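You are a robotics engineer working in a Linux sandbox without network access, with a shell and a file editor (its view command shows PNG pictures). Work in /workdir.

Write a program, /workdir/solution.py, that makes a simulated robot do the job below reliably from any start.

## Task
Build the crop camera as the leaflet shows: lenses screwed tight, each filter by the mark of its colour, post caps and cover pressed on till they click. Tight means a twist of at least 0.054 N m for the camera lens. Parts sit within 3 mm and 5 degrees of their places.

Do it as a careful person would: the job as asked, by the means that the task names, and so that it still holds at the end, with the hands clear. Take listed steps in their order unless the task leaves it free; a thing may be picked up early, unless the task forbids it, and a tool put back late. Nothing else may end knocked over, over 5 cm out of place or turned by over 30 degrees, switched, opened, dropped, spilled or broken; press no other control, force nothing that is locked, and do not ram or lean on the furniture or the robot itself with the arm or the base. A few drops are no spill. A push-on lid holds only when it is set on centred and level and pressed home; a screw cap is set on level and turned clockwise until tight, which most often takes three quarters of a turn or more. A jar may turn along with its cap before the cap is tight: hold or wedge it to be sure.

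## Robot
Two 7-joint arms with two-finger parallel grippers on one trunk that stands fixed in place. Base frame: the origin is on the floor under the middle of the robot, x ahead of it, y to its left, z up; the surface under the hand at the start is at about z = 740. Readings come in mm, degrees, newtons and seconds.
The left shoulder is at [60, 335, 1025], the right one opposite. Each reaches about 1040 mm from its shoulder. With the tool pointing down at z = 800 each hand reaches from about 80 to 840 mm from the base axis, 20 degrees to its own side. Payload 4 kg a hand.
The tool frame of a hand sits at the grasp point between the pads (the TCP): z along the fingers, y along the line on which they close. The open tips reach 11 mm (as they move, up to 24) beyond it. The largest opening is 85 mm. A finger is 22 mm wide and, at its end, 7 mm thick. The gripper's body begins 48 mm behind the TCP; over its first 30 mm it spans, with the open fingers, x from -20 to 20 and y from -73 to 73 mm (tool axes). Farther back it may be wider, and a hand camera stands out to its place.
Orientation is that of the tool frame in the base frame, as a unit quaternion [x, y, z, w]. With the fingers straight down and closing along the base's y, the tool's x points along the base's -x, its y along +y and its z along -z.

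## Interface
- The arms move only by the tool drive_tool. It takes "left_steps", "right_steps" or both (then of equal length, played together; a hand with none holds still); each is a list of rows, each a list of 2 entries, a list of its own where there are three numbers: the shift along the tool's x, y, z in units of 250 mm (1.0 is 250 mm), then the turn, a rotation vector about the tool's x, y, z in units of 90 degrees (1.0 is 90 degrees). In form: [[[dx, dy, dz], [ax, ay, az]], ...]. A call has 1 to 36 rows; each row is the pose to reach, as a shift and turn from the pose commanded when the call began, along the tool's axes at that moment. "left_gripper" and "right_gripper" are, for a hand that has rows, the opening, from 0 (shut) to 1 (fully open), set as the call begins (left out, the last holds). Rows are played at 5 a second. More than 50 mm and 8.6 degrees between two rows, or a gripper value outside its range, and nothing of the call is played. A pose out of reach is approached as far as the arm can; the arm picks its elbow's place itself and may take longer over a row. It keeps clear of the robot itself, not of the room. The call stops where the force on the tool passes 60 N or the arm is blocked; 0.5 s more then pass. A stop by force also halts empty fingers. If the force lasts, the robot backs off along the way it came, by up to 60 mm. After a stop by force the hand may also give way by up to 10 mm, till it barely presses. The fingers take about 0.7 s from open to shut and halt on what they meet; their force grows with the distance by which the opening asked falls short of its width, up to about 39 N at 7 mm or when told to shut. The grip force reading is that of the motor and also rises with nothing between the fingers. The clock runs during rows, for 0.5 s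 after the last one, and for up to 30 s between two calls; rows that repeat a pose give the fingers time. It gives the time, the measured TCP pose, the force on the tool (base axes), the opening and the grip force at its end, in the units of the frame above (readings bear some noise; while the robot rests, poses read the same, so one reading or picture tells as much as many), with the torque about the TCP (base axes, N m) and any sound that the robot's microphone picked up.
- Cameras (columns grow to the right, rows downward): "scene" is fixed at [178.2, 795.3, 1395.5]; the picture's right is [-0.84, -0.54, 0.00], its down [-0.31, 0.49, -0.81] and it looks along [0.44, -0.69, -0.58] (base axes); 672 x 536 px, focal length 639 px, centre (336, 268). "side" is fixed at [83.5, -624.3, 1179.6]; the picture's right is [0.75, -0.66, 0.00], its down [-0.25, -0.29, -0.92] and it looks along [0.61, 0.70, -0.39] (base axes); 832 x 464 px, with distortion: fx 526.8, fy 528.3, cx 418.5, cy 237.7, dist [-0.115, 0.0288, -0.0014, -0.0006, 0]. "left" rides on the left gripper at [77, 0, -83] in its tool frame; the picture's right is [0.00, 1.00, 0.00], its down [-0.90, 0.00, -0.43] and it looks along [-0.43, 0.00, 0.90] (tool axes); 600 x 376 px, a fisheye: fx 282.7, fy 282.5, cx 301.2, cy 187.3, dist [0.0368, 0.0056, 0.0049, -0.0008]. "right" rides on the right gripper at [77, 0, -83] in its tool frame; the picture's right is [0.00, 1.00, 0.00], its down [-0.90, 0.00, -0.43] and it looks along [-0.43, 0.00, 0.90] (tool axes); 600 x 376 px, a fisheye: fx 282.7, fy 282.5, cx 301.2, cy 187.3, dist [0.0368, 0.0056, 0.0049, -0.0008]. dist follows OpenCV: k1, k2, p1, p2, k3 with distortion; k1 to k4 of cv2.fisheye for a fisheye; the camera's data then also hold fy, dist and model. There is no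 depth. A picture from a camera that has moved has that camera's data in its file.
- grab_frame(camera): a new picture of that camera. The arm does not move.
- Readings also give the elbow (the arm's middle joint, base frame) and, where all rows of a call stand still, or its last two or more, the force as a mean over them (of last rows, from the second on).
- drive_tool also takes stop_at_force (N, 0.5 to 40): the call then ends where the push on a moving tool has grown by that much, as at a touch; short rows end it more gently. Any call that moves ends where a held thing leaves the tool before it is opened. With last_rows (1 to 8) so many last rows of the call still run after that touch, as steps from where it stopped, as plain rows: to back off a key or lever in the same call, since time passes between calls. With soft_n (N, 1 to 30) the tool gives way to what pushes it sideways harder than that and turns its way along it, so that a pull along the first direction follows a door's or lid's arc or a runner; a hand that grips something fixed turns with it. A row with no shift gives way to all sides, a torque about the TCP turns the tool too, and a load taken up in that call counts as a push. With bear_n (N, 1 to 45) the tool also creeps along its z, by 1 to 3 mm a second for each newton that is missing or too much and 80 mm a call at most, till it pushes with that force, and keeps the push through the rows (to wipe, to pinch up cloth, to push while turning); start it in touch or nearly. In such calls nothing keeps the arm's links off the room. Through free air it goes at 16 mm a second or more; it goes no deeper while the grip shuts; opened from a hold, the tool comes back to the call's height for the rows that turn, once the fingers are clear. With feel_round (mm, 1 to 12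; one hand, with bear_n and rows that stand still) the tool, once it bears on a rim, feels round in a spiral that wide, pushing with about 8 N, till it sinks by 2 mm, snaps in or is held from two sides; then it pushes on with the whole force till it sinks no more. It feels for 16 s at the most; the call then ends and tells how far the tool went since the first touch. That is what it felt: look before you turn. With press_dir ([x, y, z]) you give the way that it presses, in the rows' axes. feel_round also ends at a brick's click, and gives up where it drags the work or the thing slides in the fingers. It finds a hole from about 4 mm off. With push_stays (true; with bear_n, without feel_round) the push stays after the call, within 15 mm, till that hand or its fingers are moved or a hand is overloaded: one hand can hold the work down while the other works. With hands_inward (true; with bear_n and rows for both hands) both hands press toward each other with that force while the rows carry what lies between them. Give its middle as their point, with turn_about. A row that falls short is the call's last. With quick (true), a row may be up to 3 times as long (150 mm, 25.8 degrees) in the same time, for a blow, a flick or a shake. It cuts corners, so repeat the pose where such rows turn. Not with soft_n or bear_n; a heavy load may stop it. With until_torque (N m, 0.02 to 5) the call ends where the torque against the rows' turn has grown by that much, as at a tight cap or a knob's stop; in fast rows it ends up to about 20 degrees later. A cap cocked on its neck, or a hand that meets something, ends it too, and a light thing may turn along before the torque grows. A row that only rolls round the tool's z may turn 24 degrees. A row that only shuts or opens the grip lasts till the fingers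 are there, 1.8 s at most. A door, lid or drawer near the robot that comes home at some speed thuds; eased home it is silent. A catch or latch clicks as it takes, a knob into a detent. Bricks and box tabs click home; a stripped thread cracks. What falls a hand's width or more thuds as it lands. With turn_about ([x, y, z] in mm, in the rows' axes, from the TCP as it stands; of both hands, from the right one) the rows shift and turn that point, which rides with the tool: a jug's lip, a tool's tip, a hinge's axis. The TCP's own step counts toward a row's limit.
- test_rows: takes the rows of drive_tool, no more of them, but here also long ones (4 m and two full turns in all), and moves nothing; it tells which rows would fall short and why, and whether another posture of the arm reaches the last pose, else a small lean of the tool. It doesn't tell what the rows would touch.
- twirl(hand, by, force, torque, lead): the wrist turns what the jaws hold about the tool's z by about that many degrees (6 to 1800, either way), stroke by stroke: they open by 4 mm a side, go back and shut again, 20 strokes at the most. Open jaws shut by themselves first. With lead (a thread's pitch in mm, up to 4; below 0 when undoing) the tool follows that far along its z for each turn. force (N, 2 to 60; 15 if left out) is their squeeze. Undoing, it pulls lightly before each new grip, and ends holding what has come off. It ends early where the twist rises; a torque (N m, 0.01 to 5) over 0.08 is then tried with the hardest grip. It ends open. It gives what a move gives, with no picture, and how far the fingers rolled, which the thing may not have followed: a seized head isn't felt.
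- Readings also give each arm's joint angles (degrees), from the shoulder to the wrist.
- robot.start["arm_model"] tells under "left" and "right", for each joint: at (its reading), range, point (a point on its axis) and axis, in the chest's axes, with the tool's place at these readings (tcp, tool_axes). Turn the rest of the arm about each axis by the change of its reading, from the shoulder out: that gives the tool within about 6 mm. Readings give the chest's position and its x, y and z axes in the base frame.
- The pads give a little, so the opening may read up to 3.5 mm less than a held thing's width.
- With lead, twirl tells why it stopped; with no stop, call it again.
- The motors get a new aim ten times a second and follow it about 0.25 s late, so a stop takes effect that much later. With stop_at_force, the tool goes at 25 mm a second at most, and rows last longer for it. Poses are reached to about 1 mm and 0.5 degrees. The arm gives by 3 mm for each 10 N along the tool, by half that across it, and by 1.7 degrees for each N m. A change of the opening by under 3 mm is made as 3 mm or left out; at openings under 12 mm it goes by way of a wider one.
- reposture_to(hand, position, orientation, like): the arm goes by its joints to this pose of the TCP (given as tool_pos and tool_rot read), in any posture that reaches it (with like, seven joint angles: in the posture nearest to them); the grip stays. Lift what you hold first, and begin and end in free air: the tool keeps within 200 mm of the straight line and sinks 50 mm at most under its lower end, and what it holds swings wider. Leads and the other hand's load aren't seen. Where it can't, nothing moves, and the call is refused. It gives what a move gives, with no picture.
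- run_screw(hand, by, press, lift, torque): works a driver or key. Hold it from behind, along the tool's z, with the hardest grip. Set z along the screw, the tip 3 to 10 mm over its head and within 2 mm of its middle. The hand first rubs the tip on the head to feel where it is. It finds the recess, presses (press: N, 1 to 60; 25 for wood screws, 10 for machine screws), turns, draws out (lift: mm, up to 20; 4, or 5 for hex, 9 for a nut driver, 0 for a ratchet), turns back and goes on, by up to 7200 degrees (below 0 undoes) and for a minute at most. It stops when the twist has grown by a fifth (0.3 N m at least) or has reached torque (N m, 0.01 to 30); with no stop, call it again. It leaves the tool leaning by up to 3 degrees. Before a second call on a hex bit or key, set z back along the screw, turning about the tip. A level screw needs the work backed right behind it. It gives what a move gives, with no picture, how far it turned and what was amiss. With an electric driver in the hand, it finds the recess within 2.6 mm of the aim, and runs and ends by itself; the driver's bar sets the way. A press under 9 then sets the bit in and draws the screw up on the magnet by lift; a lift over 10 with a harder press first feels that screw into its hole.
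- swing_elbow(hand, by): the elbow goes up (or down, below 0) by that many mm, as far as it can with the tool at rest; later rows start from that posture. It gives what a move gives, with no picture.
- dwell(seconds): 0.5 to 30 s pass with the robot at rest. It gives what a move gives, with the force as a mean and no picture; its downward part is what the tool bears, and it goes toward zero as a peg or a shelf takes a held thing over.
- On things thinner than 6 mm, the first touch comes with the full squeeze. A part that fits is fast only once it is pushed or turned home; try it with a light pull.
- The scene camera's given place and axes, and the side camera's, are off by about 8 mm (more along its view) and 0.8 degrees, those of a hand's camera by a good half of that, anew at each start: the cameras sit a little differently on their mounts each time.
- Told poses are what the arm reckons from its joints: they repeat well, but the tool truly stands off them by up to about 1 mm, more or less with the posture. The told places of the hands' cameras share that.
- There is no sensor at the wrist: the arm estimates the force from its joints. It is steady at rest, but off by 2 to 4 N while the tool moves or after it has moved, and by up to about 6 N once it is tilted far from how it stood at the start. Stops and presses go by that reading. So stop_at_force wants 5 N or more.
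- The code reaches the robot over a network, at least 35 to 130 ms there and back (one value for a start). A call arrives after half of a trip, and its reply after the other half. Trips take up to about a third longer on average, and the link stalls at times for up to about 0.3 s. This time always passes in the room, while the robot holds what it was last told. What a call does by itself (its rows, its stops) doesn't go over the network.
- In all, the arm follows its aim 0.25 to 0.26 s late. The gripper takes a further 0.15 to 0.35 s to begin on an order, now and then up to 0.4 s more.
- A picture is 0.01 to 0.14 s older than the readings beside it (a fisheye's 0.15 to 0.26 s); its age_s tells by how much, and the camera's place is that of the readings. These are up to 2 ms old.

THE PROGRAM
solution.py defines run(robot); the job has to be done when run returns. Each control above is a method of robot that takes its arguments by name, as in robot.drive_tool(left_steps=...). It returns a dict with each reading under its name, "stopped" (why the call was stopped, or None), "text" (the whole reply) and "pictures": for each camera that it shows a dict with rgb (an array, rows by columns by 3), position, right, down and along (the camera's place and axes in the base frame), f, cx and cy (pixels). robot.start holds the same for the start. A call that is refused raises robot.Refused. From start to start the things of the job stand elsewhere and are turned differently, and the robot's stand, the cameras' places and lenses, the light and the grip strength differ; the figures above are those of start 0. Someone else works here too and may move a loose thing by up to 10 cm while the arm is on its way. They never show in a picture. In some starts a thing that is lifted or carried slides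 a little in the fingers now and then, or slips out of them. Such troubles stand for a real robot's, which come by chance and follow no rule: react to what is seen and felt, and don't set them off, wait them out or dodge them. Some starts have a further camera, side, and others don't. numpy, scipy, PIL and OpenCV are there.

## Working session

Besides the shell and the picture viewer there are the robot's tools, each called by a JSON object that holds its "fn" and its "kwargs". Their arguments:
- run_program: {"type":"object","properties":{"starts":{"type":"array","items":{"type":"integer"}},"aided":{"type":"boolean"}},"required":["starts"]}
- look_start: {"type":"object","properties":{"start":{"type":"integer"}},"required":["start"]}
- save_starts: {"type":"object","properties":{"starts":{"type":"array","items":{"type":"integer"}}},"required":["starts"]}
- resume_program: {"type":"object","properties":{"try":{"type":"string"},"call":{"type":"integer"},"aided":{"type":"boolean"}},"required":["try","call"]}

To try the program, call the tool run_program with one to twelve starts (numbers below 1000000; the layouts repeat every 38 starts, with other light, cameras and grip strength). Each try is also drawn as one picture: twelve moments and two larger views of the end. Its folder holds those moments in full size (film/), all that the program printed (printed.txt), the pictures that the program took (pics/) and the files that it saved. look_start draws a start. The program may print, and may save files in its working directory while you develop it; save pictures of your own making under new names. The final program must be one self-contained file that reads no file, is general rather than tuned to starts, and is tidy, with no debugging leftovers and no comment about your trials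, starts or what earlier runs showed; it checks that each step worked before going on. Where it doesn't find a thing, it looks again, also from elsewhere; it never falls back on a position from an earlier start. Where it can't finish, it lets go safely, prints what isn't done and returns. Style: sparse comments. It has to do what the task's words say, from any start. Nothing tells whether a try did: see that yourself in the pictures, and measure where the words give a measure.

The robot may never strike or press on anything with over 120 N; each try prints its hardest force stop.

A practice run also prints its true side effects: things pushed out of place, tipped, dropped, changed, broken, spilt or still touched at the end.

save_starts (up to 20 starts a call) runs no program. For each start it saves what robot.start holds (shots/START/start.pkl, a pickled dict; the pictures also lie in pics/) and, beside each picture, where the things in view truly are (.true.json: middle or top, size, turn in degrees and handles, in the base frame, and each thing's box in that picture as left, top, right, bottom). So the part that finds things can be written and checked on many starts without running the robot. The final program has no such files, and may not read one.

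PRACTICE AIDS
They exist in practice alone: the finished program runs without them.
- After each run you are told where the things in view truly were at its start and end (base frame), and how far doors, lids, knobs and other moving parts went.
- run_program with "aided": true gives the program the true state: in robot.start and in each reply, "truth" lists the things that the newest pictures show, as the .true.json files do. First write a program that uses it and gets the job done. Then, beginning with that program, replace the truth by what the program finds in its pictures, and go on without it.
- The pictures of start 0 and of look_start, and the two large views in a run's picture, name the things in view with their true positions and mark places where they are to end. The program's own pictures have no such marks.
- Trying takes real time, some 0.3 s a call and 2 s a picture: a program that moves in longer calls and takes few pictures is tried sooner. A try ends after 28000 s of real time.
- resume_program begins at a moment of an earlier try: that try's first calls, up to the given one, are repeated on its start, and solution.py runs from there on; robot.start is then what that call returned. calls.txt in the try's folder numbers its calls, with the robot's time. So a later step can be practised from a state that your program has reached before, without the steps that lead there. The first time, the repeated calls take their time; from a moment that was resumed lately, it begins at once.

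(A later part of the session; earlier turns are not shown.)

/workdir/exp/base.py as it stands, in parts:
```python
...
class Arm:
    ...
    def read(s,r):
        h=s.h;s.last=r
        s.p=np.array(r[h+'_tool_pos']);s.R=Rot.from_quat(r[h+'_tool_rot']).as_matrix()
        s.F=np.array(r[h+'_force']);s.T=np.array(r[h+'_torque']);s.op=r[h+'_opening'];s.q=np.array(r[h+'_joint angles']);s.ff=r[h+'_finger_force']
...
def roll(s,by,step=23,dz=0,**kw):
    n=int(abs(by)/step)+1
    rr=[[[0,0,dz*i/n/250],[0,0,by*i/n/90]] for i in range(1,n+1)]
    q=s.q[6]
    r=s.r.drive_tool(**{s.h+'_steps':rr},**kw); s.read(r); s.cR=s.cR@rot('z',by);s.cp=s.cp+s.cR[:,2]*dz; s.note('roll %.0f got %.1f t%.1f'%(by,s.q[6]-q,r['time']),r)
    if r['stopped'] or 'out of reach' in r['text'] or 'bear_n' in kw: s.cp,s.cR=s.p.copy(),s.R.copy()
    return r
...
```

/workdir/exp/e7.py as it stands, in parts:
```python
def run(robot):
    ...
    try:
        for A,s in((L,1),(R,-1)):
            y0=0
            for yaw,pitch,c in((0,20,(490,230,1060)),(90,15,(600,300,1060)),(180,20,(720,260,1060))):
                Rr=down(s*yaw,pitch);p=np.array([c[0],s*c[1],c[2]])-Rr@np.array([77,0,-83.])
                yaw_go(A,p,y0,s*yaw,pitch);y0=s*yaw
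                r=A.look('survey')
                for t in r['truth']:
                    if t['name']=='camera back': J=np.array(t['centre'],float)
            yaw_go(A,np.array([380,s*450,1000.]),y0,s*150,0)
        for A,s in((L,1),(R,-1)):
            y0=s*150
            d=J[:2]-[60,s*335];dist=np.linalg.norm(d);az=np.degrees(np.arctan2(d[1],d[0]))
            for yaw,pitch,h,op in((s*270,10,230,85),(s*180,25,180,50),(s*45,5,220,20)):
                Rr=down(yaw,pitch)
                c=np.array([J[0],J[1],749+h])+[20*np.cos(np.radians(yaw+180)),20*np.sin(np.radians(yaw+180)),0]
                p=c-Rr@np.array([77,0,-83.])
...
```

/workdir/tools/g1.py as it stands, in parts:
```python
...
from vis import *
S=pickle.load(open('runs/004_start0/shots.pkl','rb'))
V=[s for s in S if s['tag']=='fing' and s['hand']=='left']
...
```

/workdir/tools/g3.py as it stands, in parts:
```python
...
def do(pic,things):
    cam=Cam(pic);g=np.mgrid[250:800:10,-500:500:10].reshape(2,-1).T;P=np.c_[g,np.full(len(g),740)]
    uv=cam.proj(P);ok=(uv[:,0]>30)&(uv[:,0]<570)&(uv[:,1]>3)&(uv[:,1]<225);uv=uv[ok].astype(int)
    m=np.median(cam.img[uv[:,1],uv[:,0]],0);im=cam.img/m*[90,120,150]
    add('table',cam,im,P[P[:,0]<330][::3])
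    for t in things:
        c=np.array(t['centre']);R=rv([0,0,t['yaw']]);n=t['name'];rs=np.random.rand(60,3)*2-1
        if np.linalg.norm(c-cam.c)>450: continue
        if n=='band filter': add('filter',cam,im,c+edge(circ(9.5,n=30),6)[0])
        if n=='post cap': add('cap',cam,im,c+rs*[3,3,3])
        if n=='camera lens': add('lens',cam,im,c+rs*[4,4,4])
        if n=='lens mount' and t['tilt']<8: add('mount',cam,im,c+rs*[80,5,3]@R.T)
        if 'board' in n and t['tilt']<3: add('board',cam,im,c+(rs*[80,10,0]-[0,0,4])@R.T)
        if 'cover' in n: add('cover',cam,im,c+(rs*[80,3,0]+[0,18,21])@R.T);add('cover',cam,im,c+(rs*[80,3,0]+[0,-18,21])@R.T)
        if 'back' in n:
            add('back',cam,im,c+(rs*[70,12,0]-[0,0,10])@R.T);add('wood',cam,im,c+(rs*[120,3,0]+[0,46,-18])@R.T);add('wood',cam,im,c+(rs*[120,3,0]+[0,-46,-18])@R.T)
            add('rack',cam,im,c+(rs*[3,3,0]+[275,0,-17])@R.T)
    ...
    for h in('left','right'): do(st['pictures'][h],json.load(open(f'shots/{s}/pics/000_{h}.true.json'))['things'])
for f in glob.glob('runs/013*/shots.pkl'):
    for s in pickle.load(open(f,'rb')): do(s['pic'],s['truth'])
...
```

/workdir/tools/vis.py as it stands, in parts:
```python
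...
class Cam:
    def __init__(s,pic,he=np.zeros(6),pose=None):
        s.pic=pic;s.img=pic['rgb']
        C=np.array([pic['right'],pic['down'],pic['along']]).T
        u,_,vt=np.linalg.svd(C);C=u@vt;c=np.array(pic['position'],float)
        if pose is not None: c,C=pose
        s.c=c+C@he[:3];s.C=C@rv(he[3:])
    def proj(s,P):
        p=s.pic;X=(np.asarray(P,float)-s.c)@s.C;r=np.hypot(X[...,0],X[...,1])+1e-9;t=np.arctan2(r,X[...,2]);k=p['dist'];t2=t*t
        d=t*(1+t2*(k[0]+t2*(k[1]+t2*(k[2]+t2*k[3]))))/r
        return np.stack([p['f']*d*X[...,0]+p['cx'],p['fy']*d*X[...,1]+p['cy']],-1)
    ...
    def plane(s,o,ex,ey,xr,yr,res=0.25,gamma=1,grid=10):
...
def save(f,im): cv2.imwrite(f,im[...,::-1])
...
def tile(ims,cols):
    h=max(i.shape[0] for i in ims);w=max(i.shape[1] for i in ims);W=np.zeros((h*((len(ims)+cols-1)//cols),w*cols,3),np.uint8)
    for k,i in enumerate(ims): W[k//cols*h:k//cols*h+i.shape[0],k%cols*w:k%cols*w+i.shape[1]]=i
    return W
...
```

View /workdir/v/a.png

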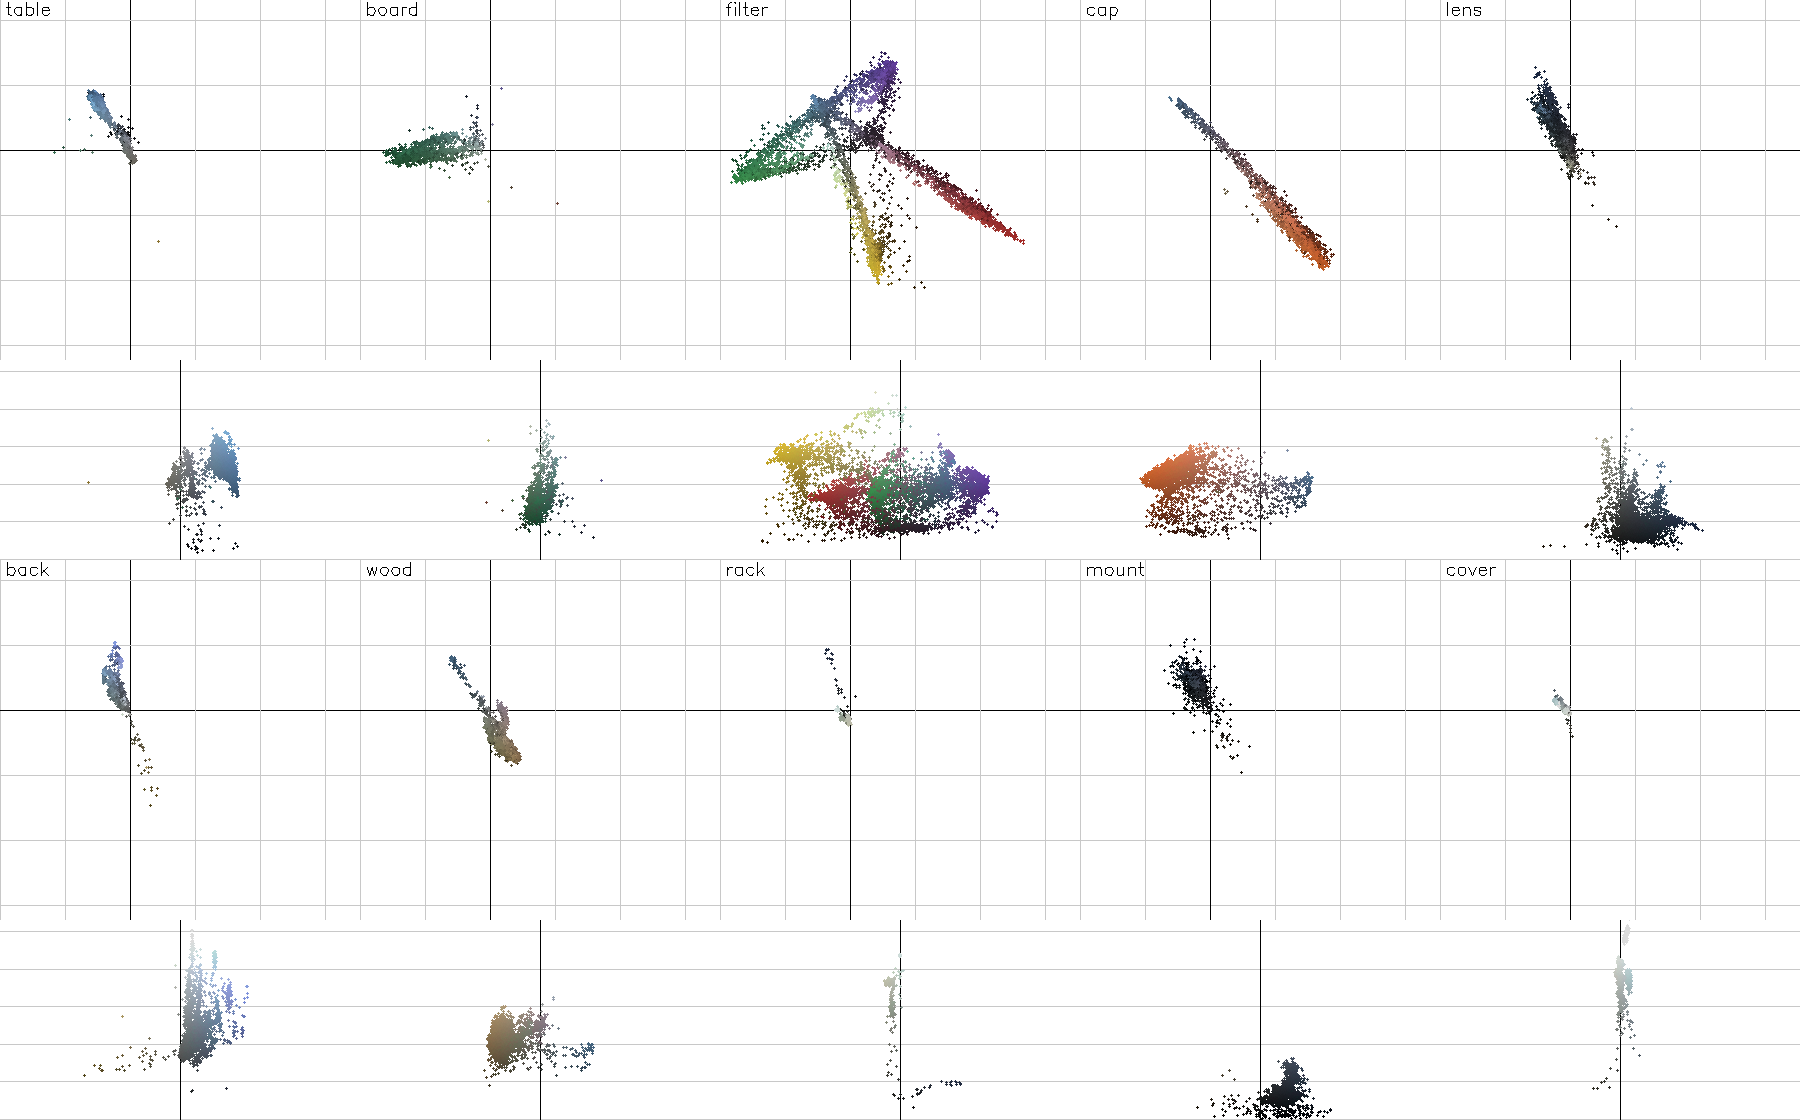

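```bash
cd /workdir; cat > tools/g4.py <<'E'
import sys;sys.path.insert(0,'tools')
from vis import *
import glob
ims={}
for f in sorted(glob.glob('runs/013*/shots.pkl'))+['runs/004_start0/shots.pkl','runs/011_start0/shots.pkl','runs/006_start0/shots.pkl']:
    for s in pickle.load(open(f,'rb')):
        cam=Cam(s['pic'])
        for t in s['truth'] or []:
            c=np.array(t['centre']);d=np.linalg.norm(c-cam.c);uv=cam.proj(c)
            if t['size'][0]<30 and d<240 and 40<uv[0]<560 and 25<uv[1]<260:
                r=22*283/d;M=np.array([[r/75,0,uv[0]-r],[0,r/75,uv[1]-r]])
                im=cv2.warpAffine(cam.img,M,(150,150),flags=cv2.INTER_CUBIC|cv2.WARP_INVERSE_MAP);im=((im/255.)**.7*255).astype(np.uint8)
                cv2.putText(im,'%d'%d,(2,12),0,.4,(255,255,0),1)
                ims.setdefault(t['name'],[]).append((d,im))
print({k:len(v) for k,v in ims.items()})
L=[]
for k,n in(('camera lens',40),('band filter',10),('post cap',10)):
    v=sorted(ims[k],key=lambda x:x[0]);L+=[v[int(i)][1] for i in np.linspace(0,len(v)-1,n)]
save('v/a.png',tile(L,10))
E
python3 tools/g4.py
```

```text
{'camera lens': 37, 'post cap': 26, 'band filter': 32}
```

View /workdir/v/a.png

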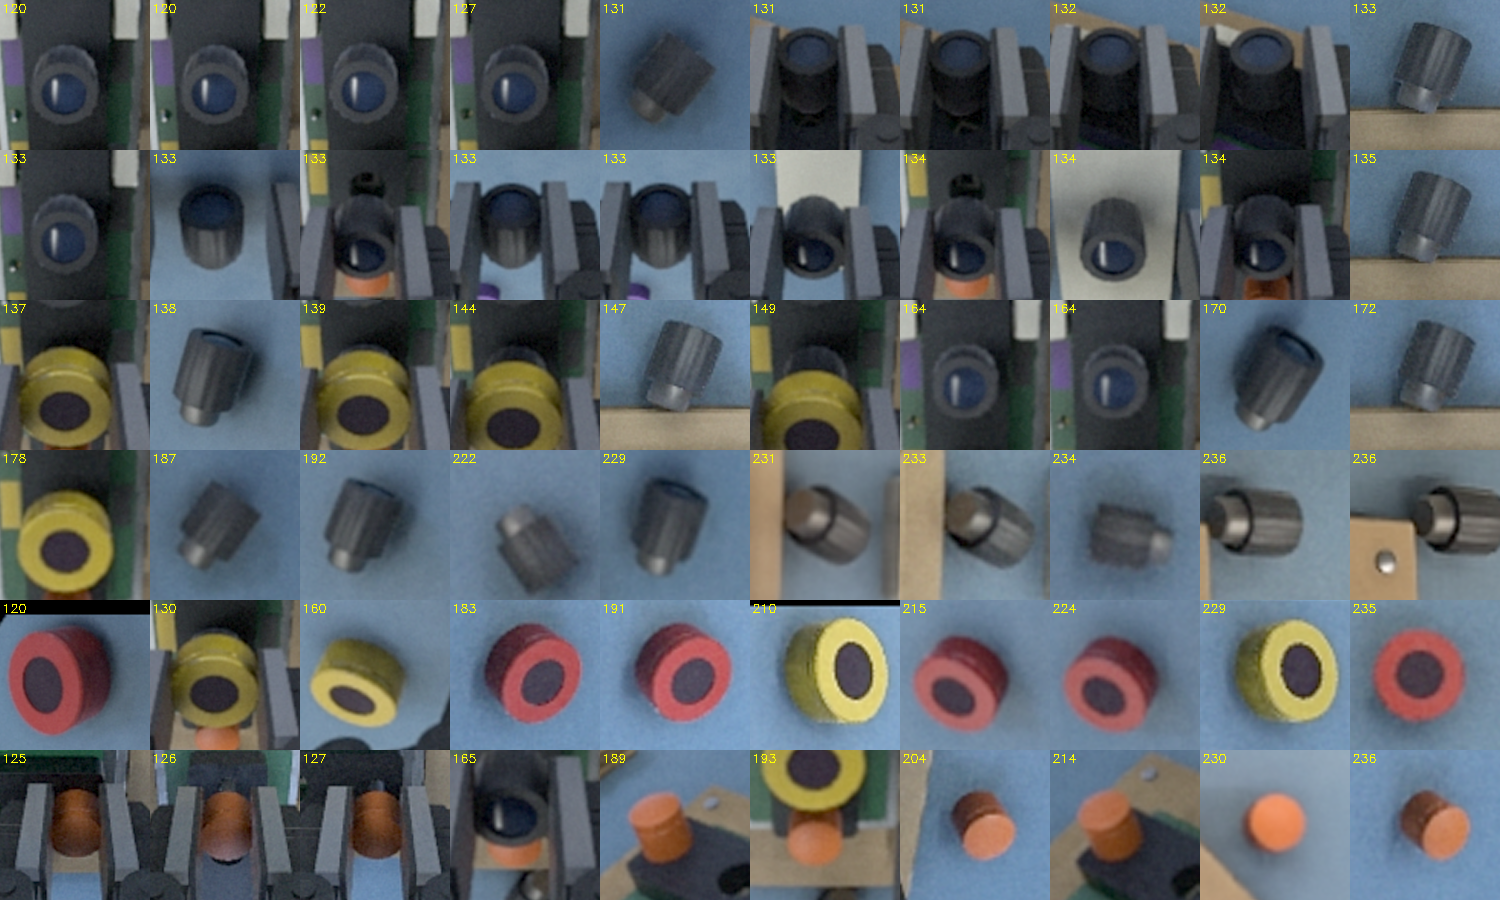

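```bash
cd /workdir; cat > tools/g5.py <<'E'
import sys;sys.path.insert(0,'tools')
from vis import *
S=pickle.load(open('runs/004_start0/shots.pkl','rb'))
heL=np.array([-0.75,0.25,2.65,0,-0.05,-0.15]);heR=np.array([4.3,-.5,1.1,0.35,0.05,0.05])
print([(i,s['tag'],s['hand'][0]) for i,s in enumerate(S)])
ims=[]
def cam(i): return Cam(S[i]['pic'],heL if S[i]['hand']=='left' else heR)
m=[i for i,s in enumerate(S) if s['tag']=='mount']
ims.append(cam(m[0]).plane([620,450,746],[0,-1,0],[1,0,0],(-110,110),(-100,100),0.33,0.8))
ims.append(cam(11).plane([620,450,746],[0,-1,0],[1,0,0],(-110,110),(-100,100),0.33,0.8))
ims.append(cam(8).plane([610,150,755],[0,-1,0],[1,0,0],(-140,80),(-60,60),0.33,0.8))
l=[i for i,s in enumerate(S) if s['tag']=='lens']
ims.append(cam(l[4]).plane([610,-125.5,750],[0,-1,0],[1,0,0],(-110,110),(-60,60),0.33,0.8))
save('v/a.png',tile(ims,2)[:980])
E
python3 tools/g5.py
```

```text
[(0, 'jig', 'l'), (1, 'jig', 'l'), (2, 'jig', 'l'), (3, 'jig', 'l'), (4, 'jig', 'l'), (5, 'jig', 'l'), (6, 'jig', 'l'), (7, 'jig', 'l'), (8, 'jig', 'l'), (9, 'jig', 'l'), (10, 'jig', 'l'), (11, 'fing', 'l'), (12, 'fing', 'l'), (13, 'fing', 'l'), (14, 'fing', 'l'), (15, 'fing', 'l'), (16, 'fing', 'l'), (17, 'board', 'l'), (18, 'board', 'l'), (19, 'board', 'l'), (20, 'board', 'l'), (21, 'board', 'l'), (22, 'mount', 'l'), (23, 'mount', 'l'), (24, 'mount', 'l'), (25, 'mount', 'l'), (26, 'mount', 'l'), (27, 'jig', 'r'), (28, 'jig', 'r'), (29, 'jig', 'r'), (30, 'jig', 'r'), (31, 'lens', 'r'), (32, 'lens', 'r'), (33, 'lens', 'r'), (34, 'lens', 'r'), (35, 'lens', 'r'), (36, 'lens', 'r'), (37, 'cover', 'r'), (38, 'cover', 'r'), (39, 'cover', 'r'), (40, 'fing', 'r'), (41, 'fing', 'r'), (42, 'fing', 'r'), (43, 'fing', 'r'), (44, 'fing', 'r'), (45, 'fing', 'r')]
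```

View /workdir/v/a.png

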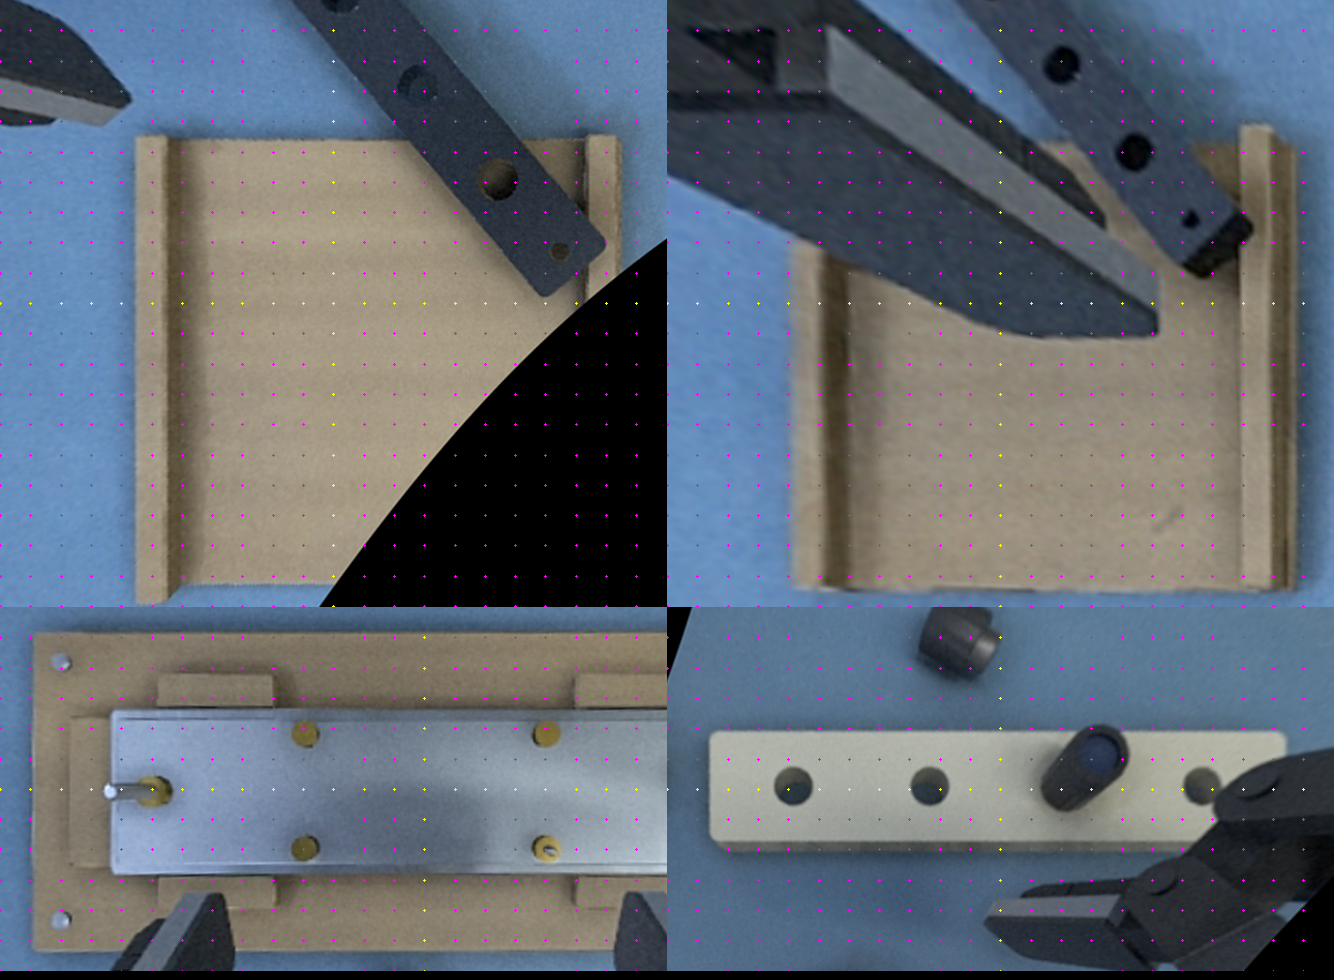

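```bash
cd /workdir; cat > src/a_geom.py <<'E'
"""Builds the crop camera: board, lens mount, post caps, lenses, filters, cover.

Lengths are in mm and angles in degrees; a pose is a 4 x 4 matrix in the base frame.
"""
from collections import namedtuple
from functools import lru_cache
from itertools import product

import cv2
import numpy as np
from scipy.optimize import least_squares
from scipy.spatial.transform import Rotation

TABLE = 740.0
X, Y, Z = np.eye(3)


class Trouble(Exception):
    """A step did not work out."""


# ---------------------------------------------------------------- poses

def shift(*offset):
    pose = np.eye(4)
    pose[:3, 3] = np.hstack(offset)
    return pose


def turn(vector):
    pose = np.eye(4)
    pose[:3, :3] = cv2.Rodrigues(np.radians(np.asarray(vector, float)))[0]
    return pose


def turn_of(pose):
    return Rotation.from_matrix(pose[:3, :3]).as_rotvec(degrees=True)


def spot(pose):
    return pose[..., :3, 3]


def at(position, pose):
    pose = pose.copy()
    pose[..., :3, 3] = position
    return pose


def inverse(pose):
    return np.linalg.inv(pose)


def apply(pose, points):
    return points @ np.swapaxes(pose[..., :3, :3], -1, -2) + (
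        spot(pose) if pose.ndim == 2 else spot(pose)[:, None])


def norm(vectors):
    return np.linalg.norm(vectors, axis=-1)


def unit(vectors):
    return vectors / (norm(vectors)[..., None] + 1e-12)


def heading(vectors):
    return np.degrees(np.arctan2(vectors[..., 1], vectors[..., 0]))


def angle(a, b):
    return np.degrees(np.arccos(np.clip((unit(a) * unit(b)).sum(-1), -1, 1)))


def wrap(degrees):
    return (degrees + 180) % 360 - 180


def swing(a, b):
    """The shortest turn that takes direction a to direction b."""
    return turn(unit(np.cross(a, b)) * angle(a, b))


def down(yaw, pitch=0.0, roll=0.0):
    """Tool pointing down; a positive pitch raises the side of the camera."""
    return turn(Z * yaw) @ turn(X * roll) @ turn(Y * (pitch + 180))


# ---------------------------------------------------------------- shapes

BLUE, DARK, GREY, WHITE, WOOD, GREEN, RED, PURPLE, YELLOW, ORANGE, OTHER = (1 << i for i in range(11))
ANY = (1 << 11) - 1
UNSEEN = 0

Prism = namedtuple("Prism", "x y half_x half_y bottom top corner tint")


def box(length, width, bottom, top, tint, x=0.0, y=0.0, corner=1.0):
    return Prism(x, y, length / 2, width / 2, bottom, top, corner, tint)


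def rod(diameter, bottom, top, tint, x=0.0, y=0.0):
    return box(diameter, diameter, bottom, top, tint, x, y, diameter / 2)


def support(prism, normals):
    core = np.array([prism.half_x, prism.half_y]) - prism.corner
    return np.array(prism[:2]) + np.sign(normals) * core + normals * prism.corner


@lru_cache(None)
def rim(prism, step):
    """Points round a prism and their outward normals."""
    if prism.corner == prism.half_x:
        count = 4 * max(3, round(prism.corner * 3 / step))
        angles = (np.arange(count) + 0.5) * 2 * np.pi / count
        normals = np.c_[np.cos(angles), np.sin(angles)]
        return support(prism, normals), normals
    half = np.array([prism.half_x, prism.half_y])
    points, normals = [], []
    for normal in np.array([[1.0, 0], [0, 1], [-1, 0], [0, -1]]):
        along = np.abs(normal[::-1]) * (half - prism.corner - step / 8)
        count = max(3, round(2 * norm(along) / step))
        points.append(prism[:2] + normal * half + np.linspace(-1, 1, count)[:, None] * along)
        normals.append(np.tile(normal, (count, 1)))
    return np.vstack(points), np.vstack(normals)


def lifted(points, height):
    return np.c_[points, np.broadcast_to(height, len(points))]


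class Shape:
    """Upright prisms in a part's own frame. Marks are flat patches on its top faces."""

    def __init__(self, name, solids, marks=(), step=5.0, creases=False):
        self.name, self.solids, self.marks = name, solids, marks
        self.step, self.creases = step, creases
        self.table = np.array(solids, float)
        self.tint = solids[0].tint
        self.length, self.width = 2 * solids[0].half_x, 2 * solids[0].half_y
        self.round = solids[0].corner == solids[0].half_x
        self.bottom, self.top = self.table[:, 4].min(), self.table[:, 5].max()
        self.hull = np.vstack([lifted(rim(s, 6.0)[0], z) for s in solids for z in (s.bottom, s.top)])
        self.cloud = np.vstack([self.surface(s) for s in solids])

    @staticmethod
    def surface(prism, step=0.7):
        span = lambda a, b: np.linspace(a, b, int((b - a) / step) + 2)
        grid = np.dstack(np.meshgrid(span(-prism.half_x, prism.half_x), span(-prism.half_y, prism.half_y)))
        beyond = np.abs(grid) - [prism.half_x, prism.half_y] + prism.corner
        face = grid[norm(np.maximum(beyond, 0)) <= prism.corner] + prism[:2]
        wall = [lifted(rim(prism, step)[0], z) for z in span(prism.bottom, prism.top)]
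        return np.vstack([lifted(face, prism.bottom), lifted(face, prism.top)] + wall)

    def edges(self, eye):
        """Outline as seen from eye, as rows of point, tangent, outward direction and tint."""
        rows = [np.zeros((0, 10))]

        def add(points, height, normals, rise, tint):
            tangents = lifted(normals[:, ::-1] * [-1, 1], 0)
            rows.append(np.c_[lifted(points, height), tangents, lifted(normals, rise), np.full(len(points), tint)])

        for solid in (s for s in self.solids if s.tint):
            points, normals = rim(solid, self.step)
            facing = ((eye[:2] - points) * normals).sum(1) > 0
            for height, rise in ((solid.top, 1), (solid.bottom, -1)):
                seen = (eye[2] - height) * rise > 0
                outline = facing != seen
                add(points[outline], height, normals[outline], rise, solid.tint)
                if seen and self.creases:
                    add(points[facing], height, normals[facing], 0, ANY)
            heights = np.arange(solid.bottom + 1.5, solid.top - 1, self.step * 0.6)
            for side in (1, -1) if facing.any() else ():
                point = np.array(solid[:2])
                for _ in range(3):
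                    normal = unit(point - eye[:2])[::-1] * [-side, side]
                    point = support(solid, normal)
                rows.append(np.array([[*point, z, *Z, *normal, 0, solid.tint] for z in heights]).reshape(-1, 10))
        for mark in (m for m in self.marks if eye[2] > m.top):
            add(rim(mark, self.step)[0], mark.top, rim(mark, self.step)[1], 0, mark.tint)
        return np.vstack(rows)

    def entries(self, eye, points):
        """How far beyond each point its line of sight enters each solid (inf: it misses)."""
        x, y, half_x, half_y, bottom, top, corner, _ = self.table.T
        rays = unit(points - eye)[:, None] + 1e-9
        ends = (np.array([[x - half_x, y - half_y, bottom], [x + half_x, y + half_y, top]]).transpose(0, 2, 1)
                - eye)[:, None] / rays
        near, far = ends.min(0).max(2), ends.max(0).min(2)
        offset, flat = eye[:2] - np.c_[x, y], rays[..., :2]
        a, b = (flat ** 2).sum(2), (flat * offset).sum(2)
        root = np.sqrt(np.maximum(b * b - a * ((offset ** 2).sum(1) - corner ** 2), 0))
        near = np.where(corner == half_x, np.maximum(near, (-b - root) / a), near)
        far = np.where(corner == half_x, np.minimum(far, (-b + root) / a), far)
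        return np.where((near < far) & (far > 0), near - norm(points - eye)[:, None], np.inf)


PORTS = (-57, -19, 19, 57)
POSTS = (-86, 86)
BANDS = {"green": GREEN, "red": RED, "purple": PURPLE, "yellow": YELLOW}
BRASS = WOOD | YELLOW | ORANGE
BLACK = DARK | GREY
PALE = WHITE | GREY

JIG = Shape(
    "jig",
    [box(269.3, 109.4, -9, 0, WOOD)]
    + [box(38, 11, 0, 6, UNSEEN, x, y) for x in (-68, 68) for y in (-33, 33)]
    + [box(11, 48, 0, 6, UNSEEN, x) for x in (-109.5, 109.5)],
    [rod(5.7, 0, 1.5, PALE | BLUE | DARK, x, y) for x in (-124, 124) for y in (-44, 44)], 7.0)
BACK = Shape(
    "camera back",
    [box(206, 54, 0, 8, PALE | BLUE | DARK, corner=2), box(200, 48, 8, 11, UNSEEN)]
    + [rod(10, 11, 16, BRASS, x) for x in POSTS] + [rod(5, 16, 37, UNSEEN, x) for x in POSTS]
    + [rod(8, 11, 16, BRASS, x, y) for x in (-38, 38) for y in (-18, 18)] + [rod(3, 16, 20, UNSEEN, 38, -18)],
    step=6.0)
BOARD = Shape(
    "board",
    [box(188, 44, -0.8, 0.8, GREEN)] + [box(18, 7, 0.8, 10.2, PALE, 0, y, 0.2) for y in (-18.5, 18.5)]
    + [box(14, 6, 0.8, 2.5, UNSEEN, x, 18) for x in PORTS],
    [rod(6, 0, 0.8, ANY, x) for x in POSTS] + [box(8, 8, 0, 1.6, PALE, x, corner=0.2) for x in PORTS])
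MOUNT = Shape(
    "lens mount", [box(188, 26, -5, 5, BLACK, corner=2)],
    [rod(12.5, 0, 5, ANY, x) for x in PORTS] + [rod(6, 0, 5, ANY, x) for x in POSTS], creases=True)
COVER = Shape(
    "cover", [box(206, 54, -21.5, 21.5, PALE)], [rod(20, 0, 21.5, ANY, x) for x in PORTS], 6.0, True)
CAP = Shape("post cap", [rod(15, -7, 7, ORANGE)], step=3.0, creases=True)
LENS = Shape("lens", [rod(18, -4.5, 11.5, BLACK), rod(12, -11.5, -4.5, BLACK | WHITE)], [rod(13, 0, 11.2, ANY)], 3.0)
FILTERS = {tint: Shape(name + " filter", [rod(25, -6, 6, tint)], [rod(14, 0, 6, ANY)], 4.0, True)
           for name, tint in BANDS.items()}
RACK_HOLES = (-67.5, -22.5, 22.5, 67.5)
RACK = Shape("rack", [box(190, 36, -10, 0, PALE, corner=3)], [rod(12.5, 0, 0, ANY, x) for x in RACK_HOLES], 7.0)
TRAY = Shape("tray", [box(155, 146, -4, 0, WOOD)] + [box(10, 146, 0, 8, WOOD, x) for x in (-72.5, 72.5)], step=8.0)
LEAFLET = Shape("leaflet", [box(420, 297, -3, 0, PALE, y=148.5)], step=12.0)


class Thing:
    def __init__(self, shape, pose, quality=0.0):
        self.shape, self.pose, self.quality = shape, pose, quality

    def moved(self, motion):
        return Thing(self.shape, motion @ self.pose, self.quality)

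    @property
    def position(self):
        return spot(self.pose)

    @property
    def hull(self):
        return apply(self.pose, self.shape.hull)


def resting(shape, xy, attitude, floor=TABLE):
    return Thing(shape, at((*xy, floor - apply(at(0, attitude), shape.hull)[:, 2].min()), attitude))


def fingertip(opening):
    """How far the fingertips reach beyond the TCP."""
    return np.sqrt(57.5 ** 2 - (opening / 2 - 5.5) ** 2) - 33.3


def finger_blocks(opening):
    """Corners of the convex blocks that make up the fingers, in the tool frame."""
    gap, tip = opening / 2, fingertip(opening)
    profiles = (
        (11, ((gap, tip), (gap + 7, tip), (gap + 7, tip - 39), (gap, tip - 39))),
        (8, ((gap + 7, tip - 7), (gap + 12, tip - 8), (gap + 17, tip - 42), (gap + 2, tip - 42))),
        (19.5, ((gap + 1, tip - 47), (gap + 8, tip - 43), (gap + 14, tip - 47), (20, -88), (4, -88))),
        (13.5, ((gap + 5, tip - 43), (gap + 25, tip - 45), (gap + 32, tip - 49),
                (64 + gap * 0.25, -75 - gap * 0.4), (50, -105), (10, -100))),
        (38, ((0, -72), (30, -72), (38, -90), (0, -90))))
    return [np.array([(x, side * y, z) for x in (-half, half) for y, z in profile])
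            for half, profile in profiles for side in (-1, 1)]
E
cat > src/b_vision.py <<'E'


# ---------------------------------------------------------------- pictures

CAMERA = shift(77, 0, -83) @ turn(Z * 90) @ turn(X * -25.5)


def project(lens, points):
    """Fisheye projection of points given in the camera frame."""
    radius = np.hypot(points[..., 0], points[..., 1]) + 1e-9
    theta = np.minimum(np.arctan2(radius, points[..., 2]), 1.6)
    scale = theta * np.polyval([*lens["dist"][::-1], 1], theta ** 2) / radius
    return points[..., :2] * scale[..., None] * (lens["f"], lens["fy"]) + (lens["cx"], lens["cy"])


def silhouette(lens, points, mask):
    chords = points[:, None] + (np.roll(points, len(points) // 3, 0) - points)[:, None] * [[0], [1 / 3], [2 / 3]]
    outline = cv2.convexHull(np.round(project(lens, chords.reshape(-1, 3)) * 4).astype(np.int32))
    return cv2.fillConvexPoly(mask, outline, 1, shift=2)


def blind_area(lens, opening, offset):
    """The pixels that show the fingers or lie outside the image circle."""
    rows, columns = lens["rgb"].shape[:2]
    mask = cv2.circle(np.ones((rows, columns), np.uint8), (columns // 2, rows // 2), 312, 0, -1)
    for block in finger_blocks(opening):
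        silhouette(lens, apply(inverse(CAMERA @ offset), block), mask)
    return mask


def chroma(rgb):
    level = rgb.mean(2)
    a = (rgb[..., 0] - rgb[..., 1]) / (level + 10)
    b = (rgb[..., 2] - (rgb[..., 0] + rgb[..., 1]) / 2) / (level + 10)
    return level, np.hypot(a, b), np.degrees(np.arctan2(b, a))


def classify(rgb):
    level, strength, hue = chroma(rgb)
    within = lambda low, high, least: ((hue - low) % 360 < high - low) & (strength > least) & (level > 28)
    rules = (
        (within(150, 225, 0.25), GREEN), (within(35, 92, 0.33), PURPLE), (within(-35, 0, 0.4), RED),
        (within(-58, -35, 0.56), ORANGE), (within(-100, -58, 0.56), YELLOW), (within(-100, -30, 0.17), WOOD),
        (level < 48, DARK), (within(92, 150, 0.3) & (level > 58), BLUE), (within(92, 150, 0.2) & (level > 95), BLUE),
        (level > 122, WHITE), (strength < 0.5, GREY))
    return np.select(*zip(*rules), OTHER).astype(np.uint16)


def sample(image, pixels, smooth=False):
    grid = pixels.reshape(len(pixels), -1, 2).astype(np.float32)
    values = cv2.remap(image, grid, None, cv2.INTER_LINEAR if smooth else cv2.INTER_NEAREST)
    return values.reshape(pixels.shape[:-1] + image.shape[2:])


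class View:
    """A hand camera's picture, balanced so that the table always has the same colour."""

    def __init__(self, picture, tool, opening, offset):
        self.picture, self.tool = picture, tool
        self.told = shift(picture["position"])
        axes = np.array([picture["right"], picture["down"], picture["along"]]).T
        self.told[:3, :3] = Rotation.from_matrix(axes).as_matrix()
        self.pose = self.told @ offset
        blind = cv2.dilate(blind_area(picture, opening, offset), np.ones((3, 3))) > 0
        rgb = cv2.GaussianBlur(picture["rgb"].astype(np.float32), (0, 0), 0.7)
        level, strength, hue = chroma(rgb)
        table = (hue > 100) & (hue < 150) & (strength > 0.15) & (level > 55) & ~blind
        if table.sum() > 2000:
            rgb *= np.float32([90, 120, 150]) / np.median(rgb[table], 0)
        self.rgb = rgb
        self.labels = np.where(blind, UNSEEN, classify(rgb)).astype(np.uint16)

    def pixels(self, points):
        return project(self.picture, apply(inverse(self.pose), points))

    def labels_without(self, things):
        mask = np.zeros(self.labels.shape, np.uint8)
        for thing in things:
            silhouette(self.picture, apply(inverse(self.pose), thing.hull), mask)
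        return np.where(cv2.dilate(mask, np.ones((3, 3))), UNSEEN, self.labels).astype(np.uint16)

    def outline(self, things, others):
        """The edges of things that should show in this picture."""
        eye, parts = spot(self.pose), []
        for thing in things:
            rows = thing.shape.edges(apply(inverse(thing.pose), eye))
            rows[:, :9] = (rows[:, :9].reshape(-1, 3) @ thing.pose[:3, :3].T).reshape(-1, 9)
            parts.append(rows + np.r_[thing.position, np.zeros(7)])
        rows = np.vstack(parts)
        tints = rows[:, 9].astype(np.uint16)
        probes = rows[:, :3] + 0.3 * rows[:, 6:9]
        keep = sample(self.labels, self.pixels(probes)) != UNSEEN
        for thing in (*things, *others):
            local = inverse(thing.pose)
            depth = thing.shape.entries(apply(local, eye), apply(local, probes))
            keep &= depth.min(1) > -1.2
            if thing in things:
                alike = tints[:, None] == thing.shape.table[:, 7]
                keep &= ~(alike & np.isfinite(depth)).any(1)
        return rows[keep, :3], rows[keep, 3:6], rows[keep, 6:9], tints[keep]

    def find_edges(self, points, tangents, outward, tints, reach):
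        """Looks across each expected edge for the real one: normals, offsets (px), found."""
        pixels = self.pixels(points)
        along = unit(self.pixels(points + 0.1 * tangents) - pixels)
        normals = along[:, ::-1] * [-1, 1]
        normals *= np.sign(((self.pixels(points + 0.1 * outward) - pixels) * normals).sum(1))[:, None]
        steps = np.arange(-round(2 * reach) - 5, round(2 * reach) + 6) / 2
        line = pixels[:, None] + steps[:, None] * normals[:, None]
        profile = sum(sample(self.rgb, line + k * along[:, None], True) for k in (-1, 0, 1)) / 3
        contrast = norm(profile[:, 4:-2] - profile[:, 2:-4])
        labels = sample(self.labels, line)
        member = (labels & tints[:, None]) > 0
        inside, outside = member[:, :-6] | member[:, 1:-5], member[:, 6:] & member[:, 5:-1]
        fitting = inside & (~outside | (tints == ANY)[:, None]) & (labels[:, 6:] != UNSEEN)
        steps = steps[3:-3]
        peak = (contrast >= np.roll(contrast, 1, 1)) & (contrast >= np.roll(contrast, -1, 1))
        merit = contrast * peak * np.where(fitting, 1, 0.25) * (1 - 0.6 * (steps / steps[-1]) ** 2)
        row, best = np.arange(len(points)), merit[:, 1:-1].argmax(1) + 1
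        a, b, c = (contrast[row, best + k] for k in (-1, 0, 1))
        offsets = steps[best] + 0.25 * np.clip((a - c) / np.minimum(a - 2 * b + c, -1e-6), -1, 1)
        trust = np.where(fitting[row, best], 1, 0.3) * peak[row, best] * np.clip((b - 3) / 8, 0, 1)
        return normals, offsets, trust


Fit = namedtuple("Fit", "motion quality count information")


def fit(things, views, slack, others=(), reach=5.0, axes=np.eye(3)):
    """Moves things together onto the edges in the pictures.

    slack is the doubt about their pose: three shifts and three turns along axes.
    """
    pivot = shift(things[0].position)
    prior = np.diag(1 / np.square(slack))
    state, motion = np.zeros(6), np.eye(4)
    for span in reach * np.array([1, 0.7, 0.45, 0.25, 0.1, 0.1]):
        moved = [thing.moved(motion) for thing in things]
        rows = [np.zeros((0, 9))]
        for view in views:
            points, *rest = view.outline(moved, others)
            if len(points):
                width = max(1.5, span * view.picture["f"] / np.median(norm(points - spot(view.pose))))
                normals, offsets, trust = view.find_edges(points, *rest, width)
                slope = np.stack([((view.pixels(points + 0.1 * e) - view.pixels(points - 0.1 * e)) * normals).sum(1)
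                                  for e in (X, Y, Z)], 1) / 0.2
                lever = np.radians(np.cross(points - moved[0].position, slope))
                rows.append(np.c_[slope @ axes, lever @ axes, offsets, trust, np.full(len(points), width)])
        rows = np.vstack(rows)
        jacobian, (offsets, trust, width) = rows[:, :6], rows[:, 6:].T
        step = np.zeros(6)
        for scale in (1, 0.6, 0.4, 0.4):
            weight = 3 * trust / (1 + ((offsets - jacobian @ step) / (scale * width)) ** 2) ** 2
            information = jacobian.T @ (jacobian * weight[:, None])
            step = np.linalg.solve(information + prior, jacobian.T @ (weight * offsets) - prior @ state)
        state += step
        motion = shift(axes @ state[:3]) @ pivot @ turn(axes @ state[3:]) @ inverse(pivot)
    agreement = trust * np.exp(-0.5 * ((offsets - jacobian @ step) / 0.7) ** 2)
    return Fit(motion, agreement.sum() / (len(rows) + 6), len(rows), information)


def refine(thing, views, slack, others=(), reach=5.0, axes=np.eye(3)):
    result = fit([thing], views, slack, others, reach, axes)
    return Thing(thing.shape, result.motion @ thing.pose, result.quality)
E
cat > tools/dv.py <<'E'
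import sys,pickle,glob,time,json
import numpy as np,cv2
np.set_printoptions(precision=2,suppress=True,linewidth=200)
import os
for _f in sorted(glob.glob('/workdir/src/[a-y]_*.py')): exec(compile(open(_f).read(),_f,'exec'))
def save(f,im): cv2.imwrite(f,np.ascontiguousarray(im[...,::-1]))
def tile(ims,cols):
    h=max(i.shape[0] for i in ims);w=max(i.shape[1] for i in ims);W=np.zeros((h*((len(ims)+cols-1)//cols),w*cols,3),np.uint8)
    for k,i in enumerate(ims): W[k//cols*h:k//cols*h+i.shape[0],k%cols*w:k%cols*w+i.shape[1]]=i
    return W
COL={0:(0,0,0),BLUE:(60,110,200),DARK:(45,45,45),GREY:(125,125,125),WHITE:(255,255,255),WOOD:(160,120,70),GREEN:(0,200,0),RED:(255,0,0),PURPLE:(170,0,255),YELLOW:(255,255,0),ORANGE:(255,140,0),OTHER:(0,255,255)}
def labim(l):
    im=np.zeros(l.shape+(3,),np.uint8)
    for k,c in COL.items(): im[l==k]=c
    return im
def mkview(s,off=np.eye(4)):
    T=np.eye(4);T[:3,:3]=s['R'];T[:3,3]=s['p']
    return View(s['pic'],T,s['op'],off)
def overlay(view,things,others=(),size=300,pad=10,text='',gamma=0.75,full=False):
    pts,*rest=view.outline(things,others)
    allp=view.pixels(np.vstack([t.hull for t in things]))
    lo=np.maximum(allp.min(0)-pad,0);hi=np.minimum(allp.max(0)+pad,[600,376])
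    if full: lo,hi=np.zeros(2),np.array([600,376.])
    ext=np.maximum(hi-lo,10);sz=np.array([size,size] if np.isscalar(size) else size);sc=(sz/ext).min();lo=(lo+hi)/2-sz/sc/2
    im=cv2.warpAffine(np.clip(view.rgb,0,255),np.array([[1/sc,0,lo[0]],[0,1/sc,lo[1]]]),tuple(int(v) for v in sz),flags=cv2.INTER_CUBIC|cv2.WARP_INVERSE_MAP)
    im=((np.clip(im,0,255)/255)**gamma*255).astype(np.uint8)
    if len(pts):
        n,o,tr=view.find_edges(pts,*rest,1.5)
        for p,e,t in zip(view.pixels(pts),o,tr):
            cv2.circle(im,tuple(np.round((p-lo)*sc).astype(int)),1,(255,0,0) if t<0.1 or abs(e)>0.9 else (0,255,0) if t>0.5 else (255,255,0),-1)
    cv2.putText(im,text,(2,11),0,0.4,(255,255,255),1)
    return im
E
cat > tools/t1.py <<'E'
exec(open('tools/dv.py').read())
ims=[]
for r,idx in(('38',(2,8)),('39',(4,7)),('42',(1,9)),('43',(3,11))):
    S=pickle.load(open(f'runs/013_start{r}/shots.pkl','rb'))
    for i in idx:
        v=mkview(S[i]);ims+=[np.clip(v.rgb,0,255).astype(np.uint8),labim(v.labels)]
save('v/a.png',cv2.resize(tile(ims,4),None,fx=.75,fy=.75,interpolation=cv2.INTER_AREA))
E
python3 tools/t1.py
```

```text
(no output)
```

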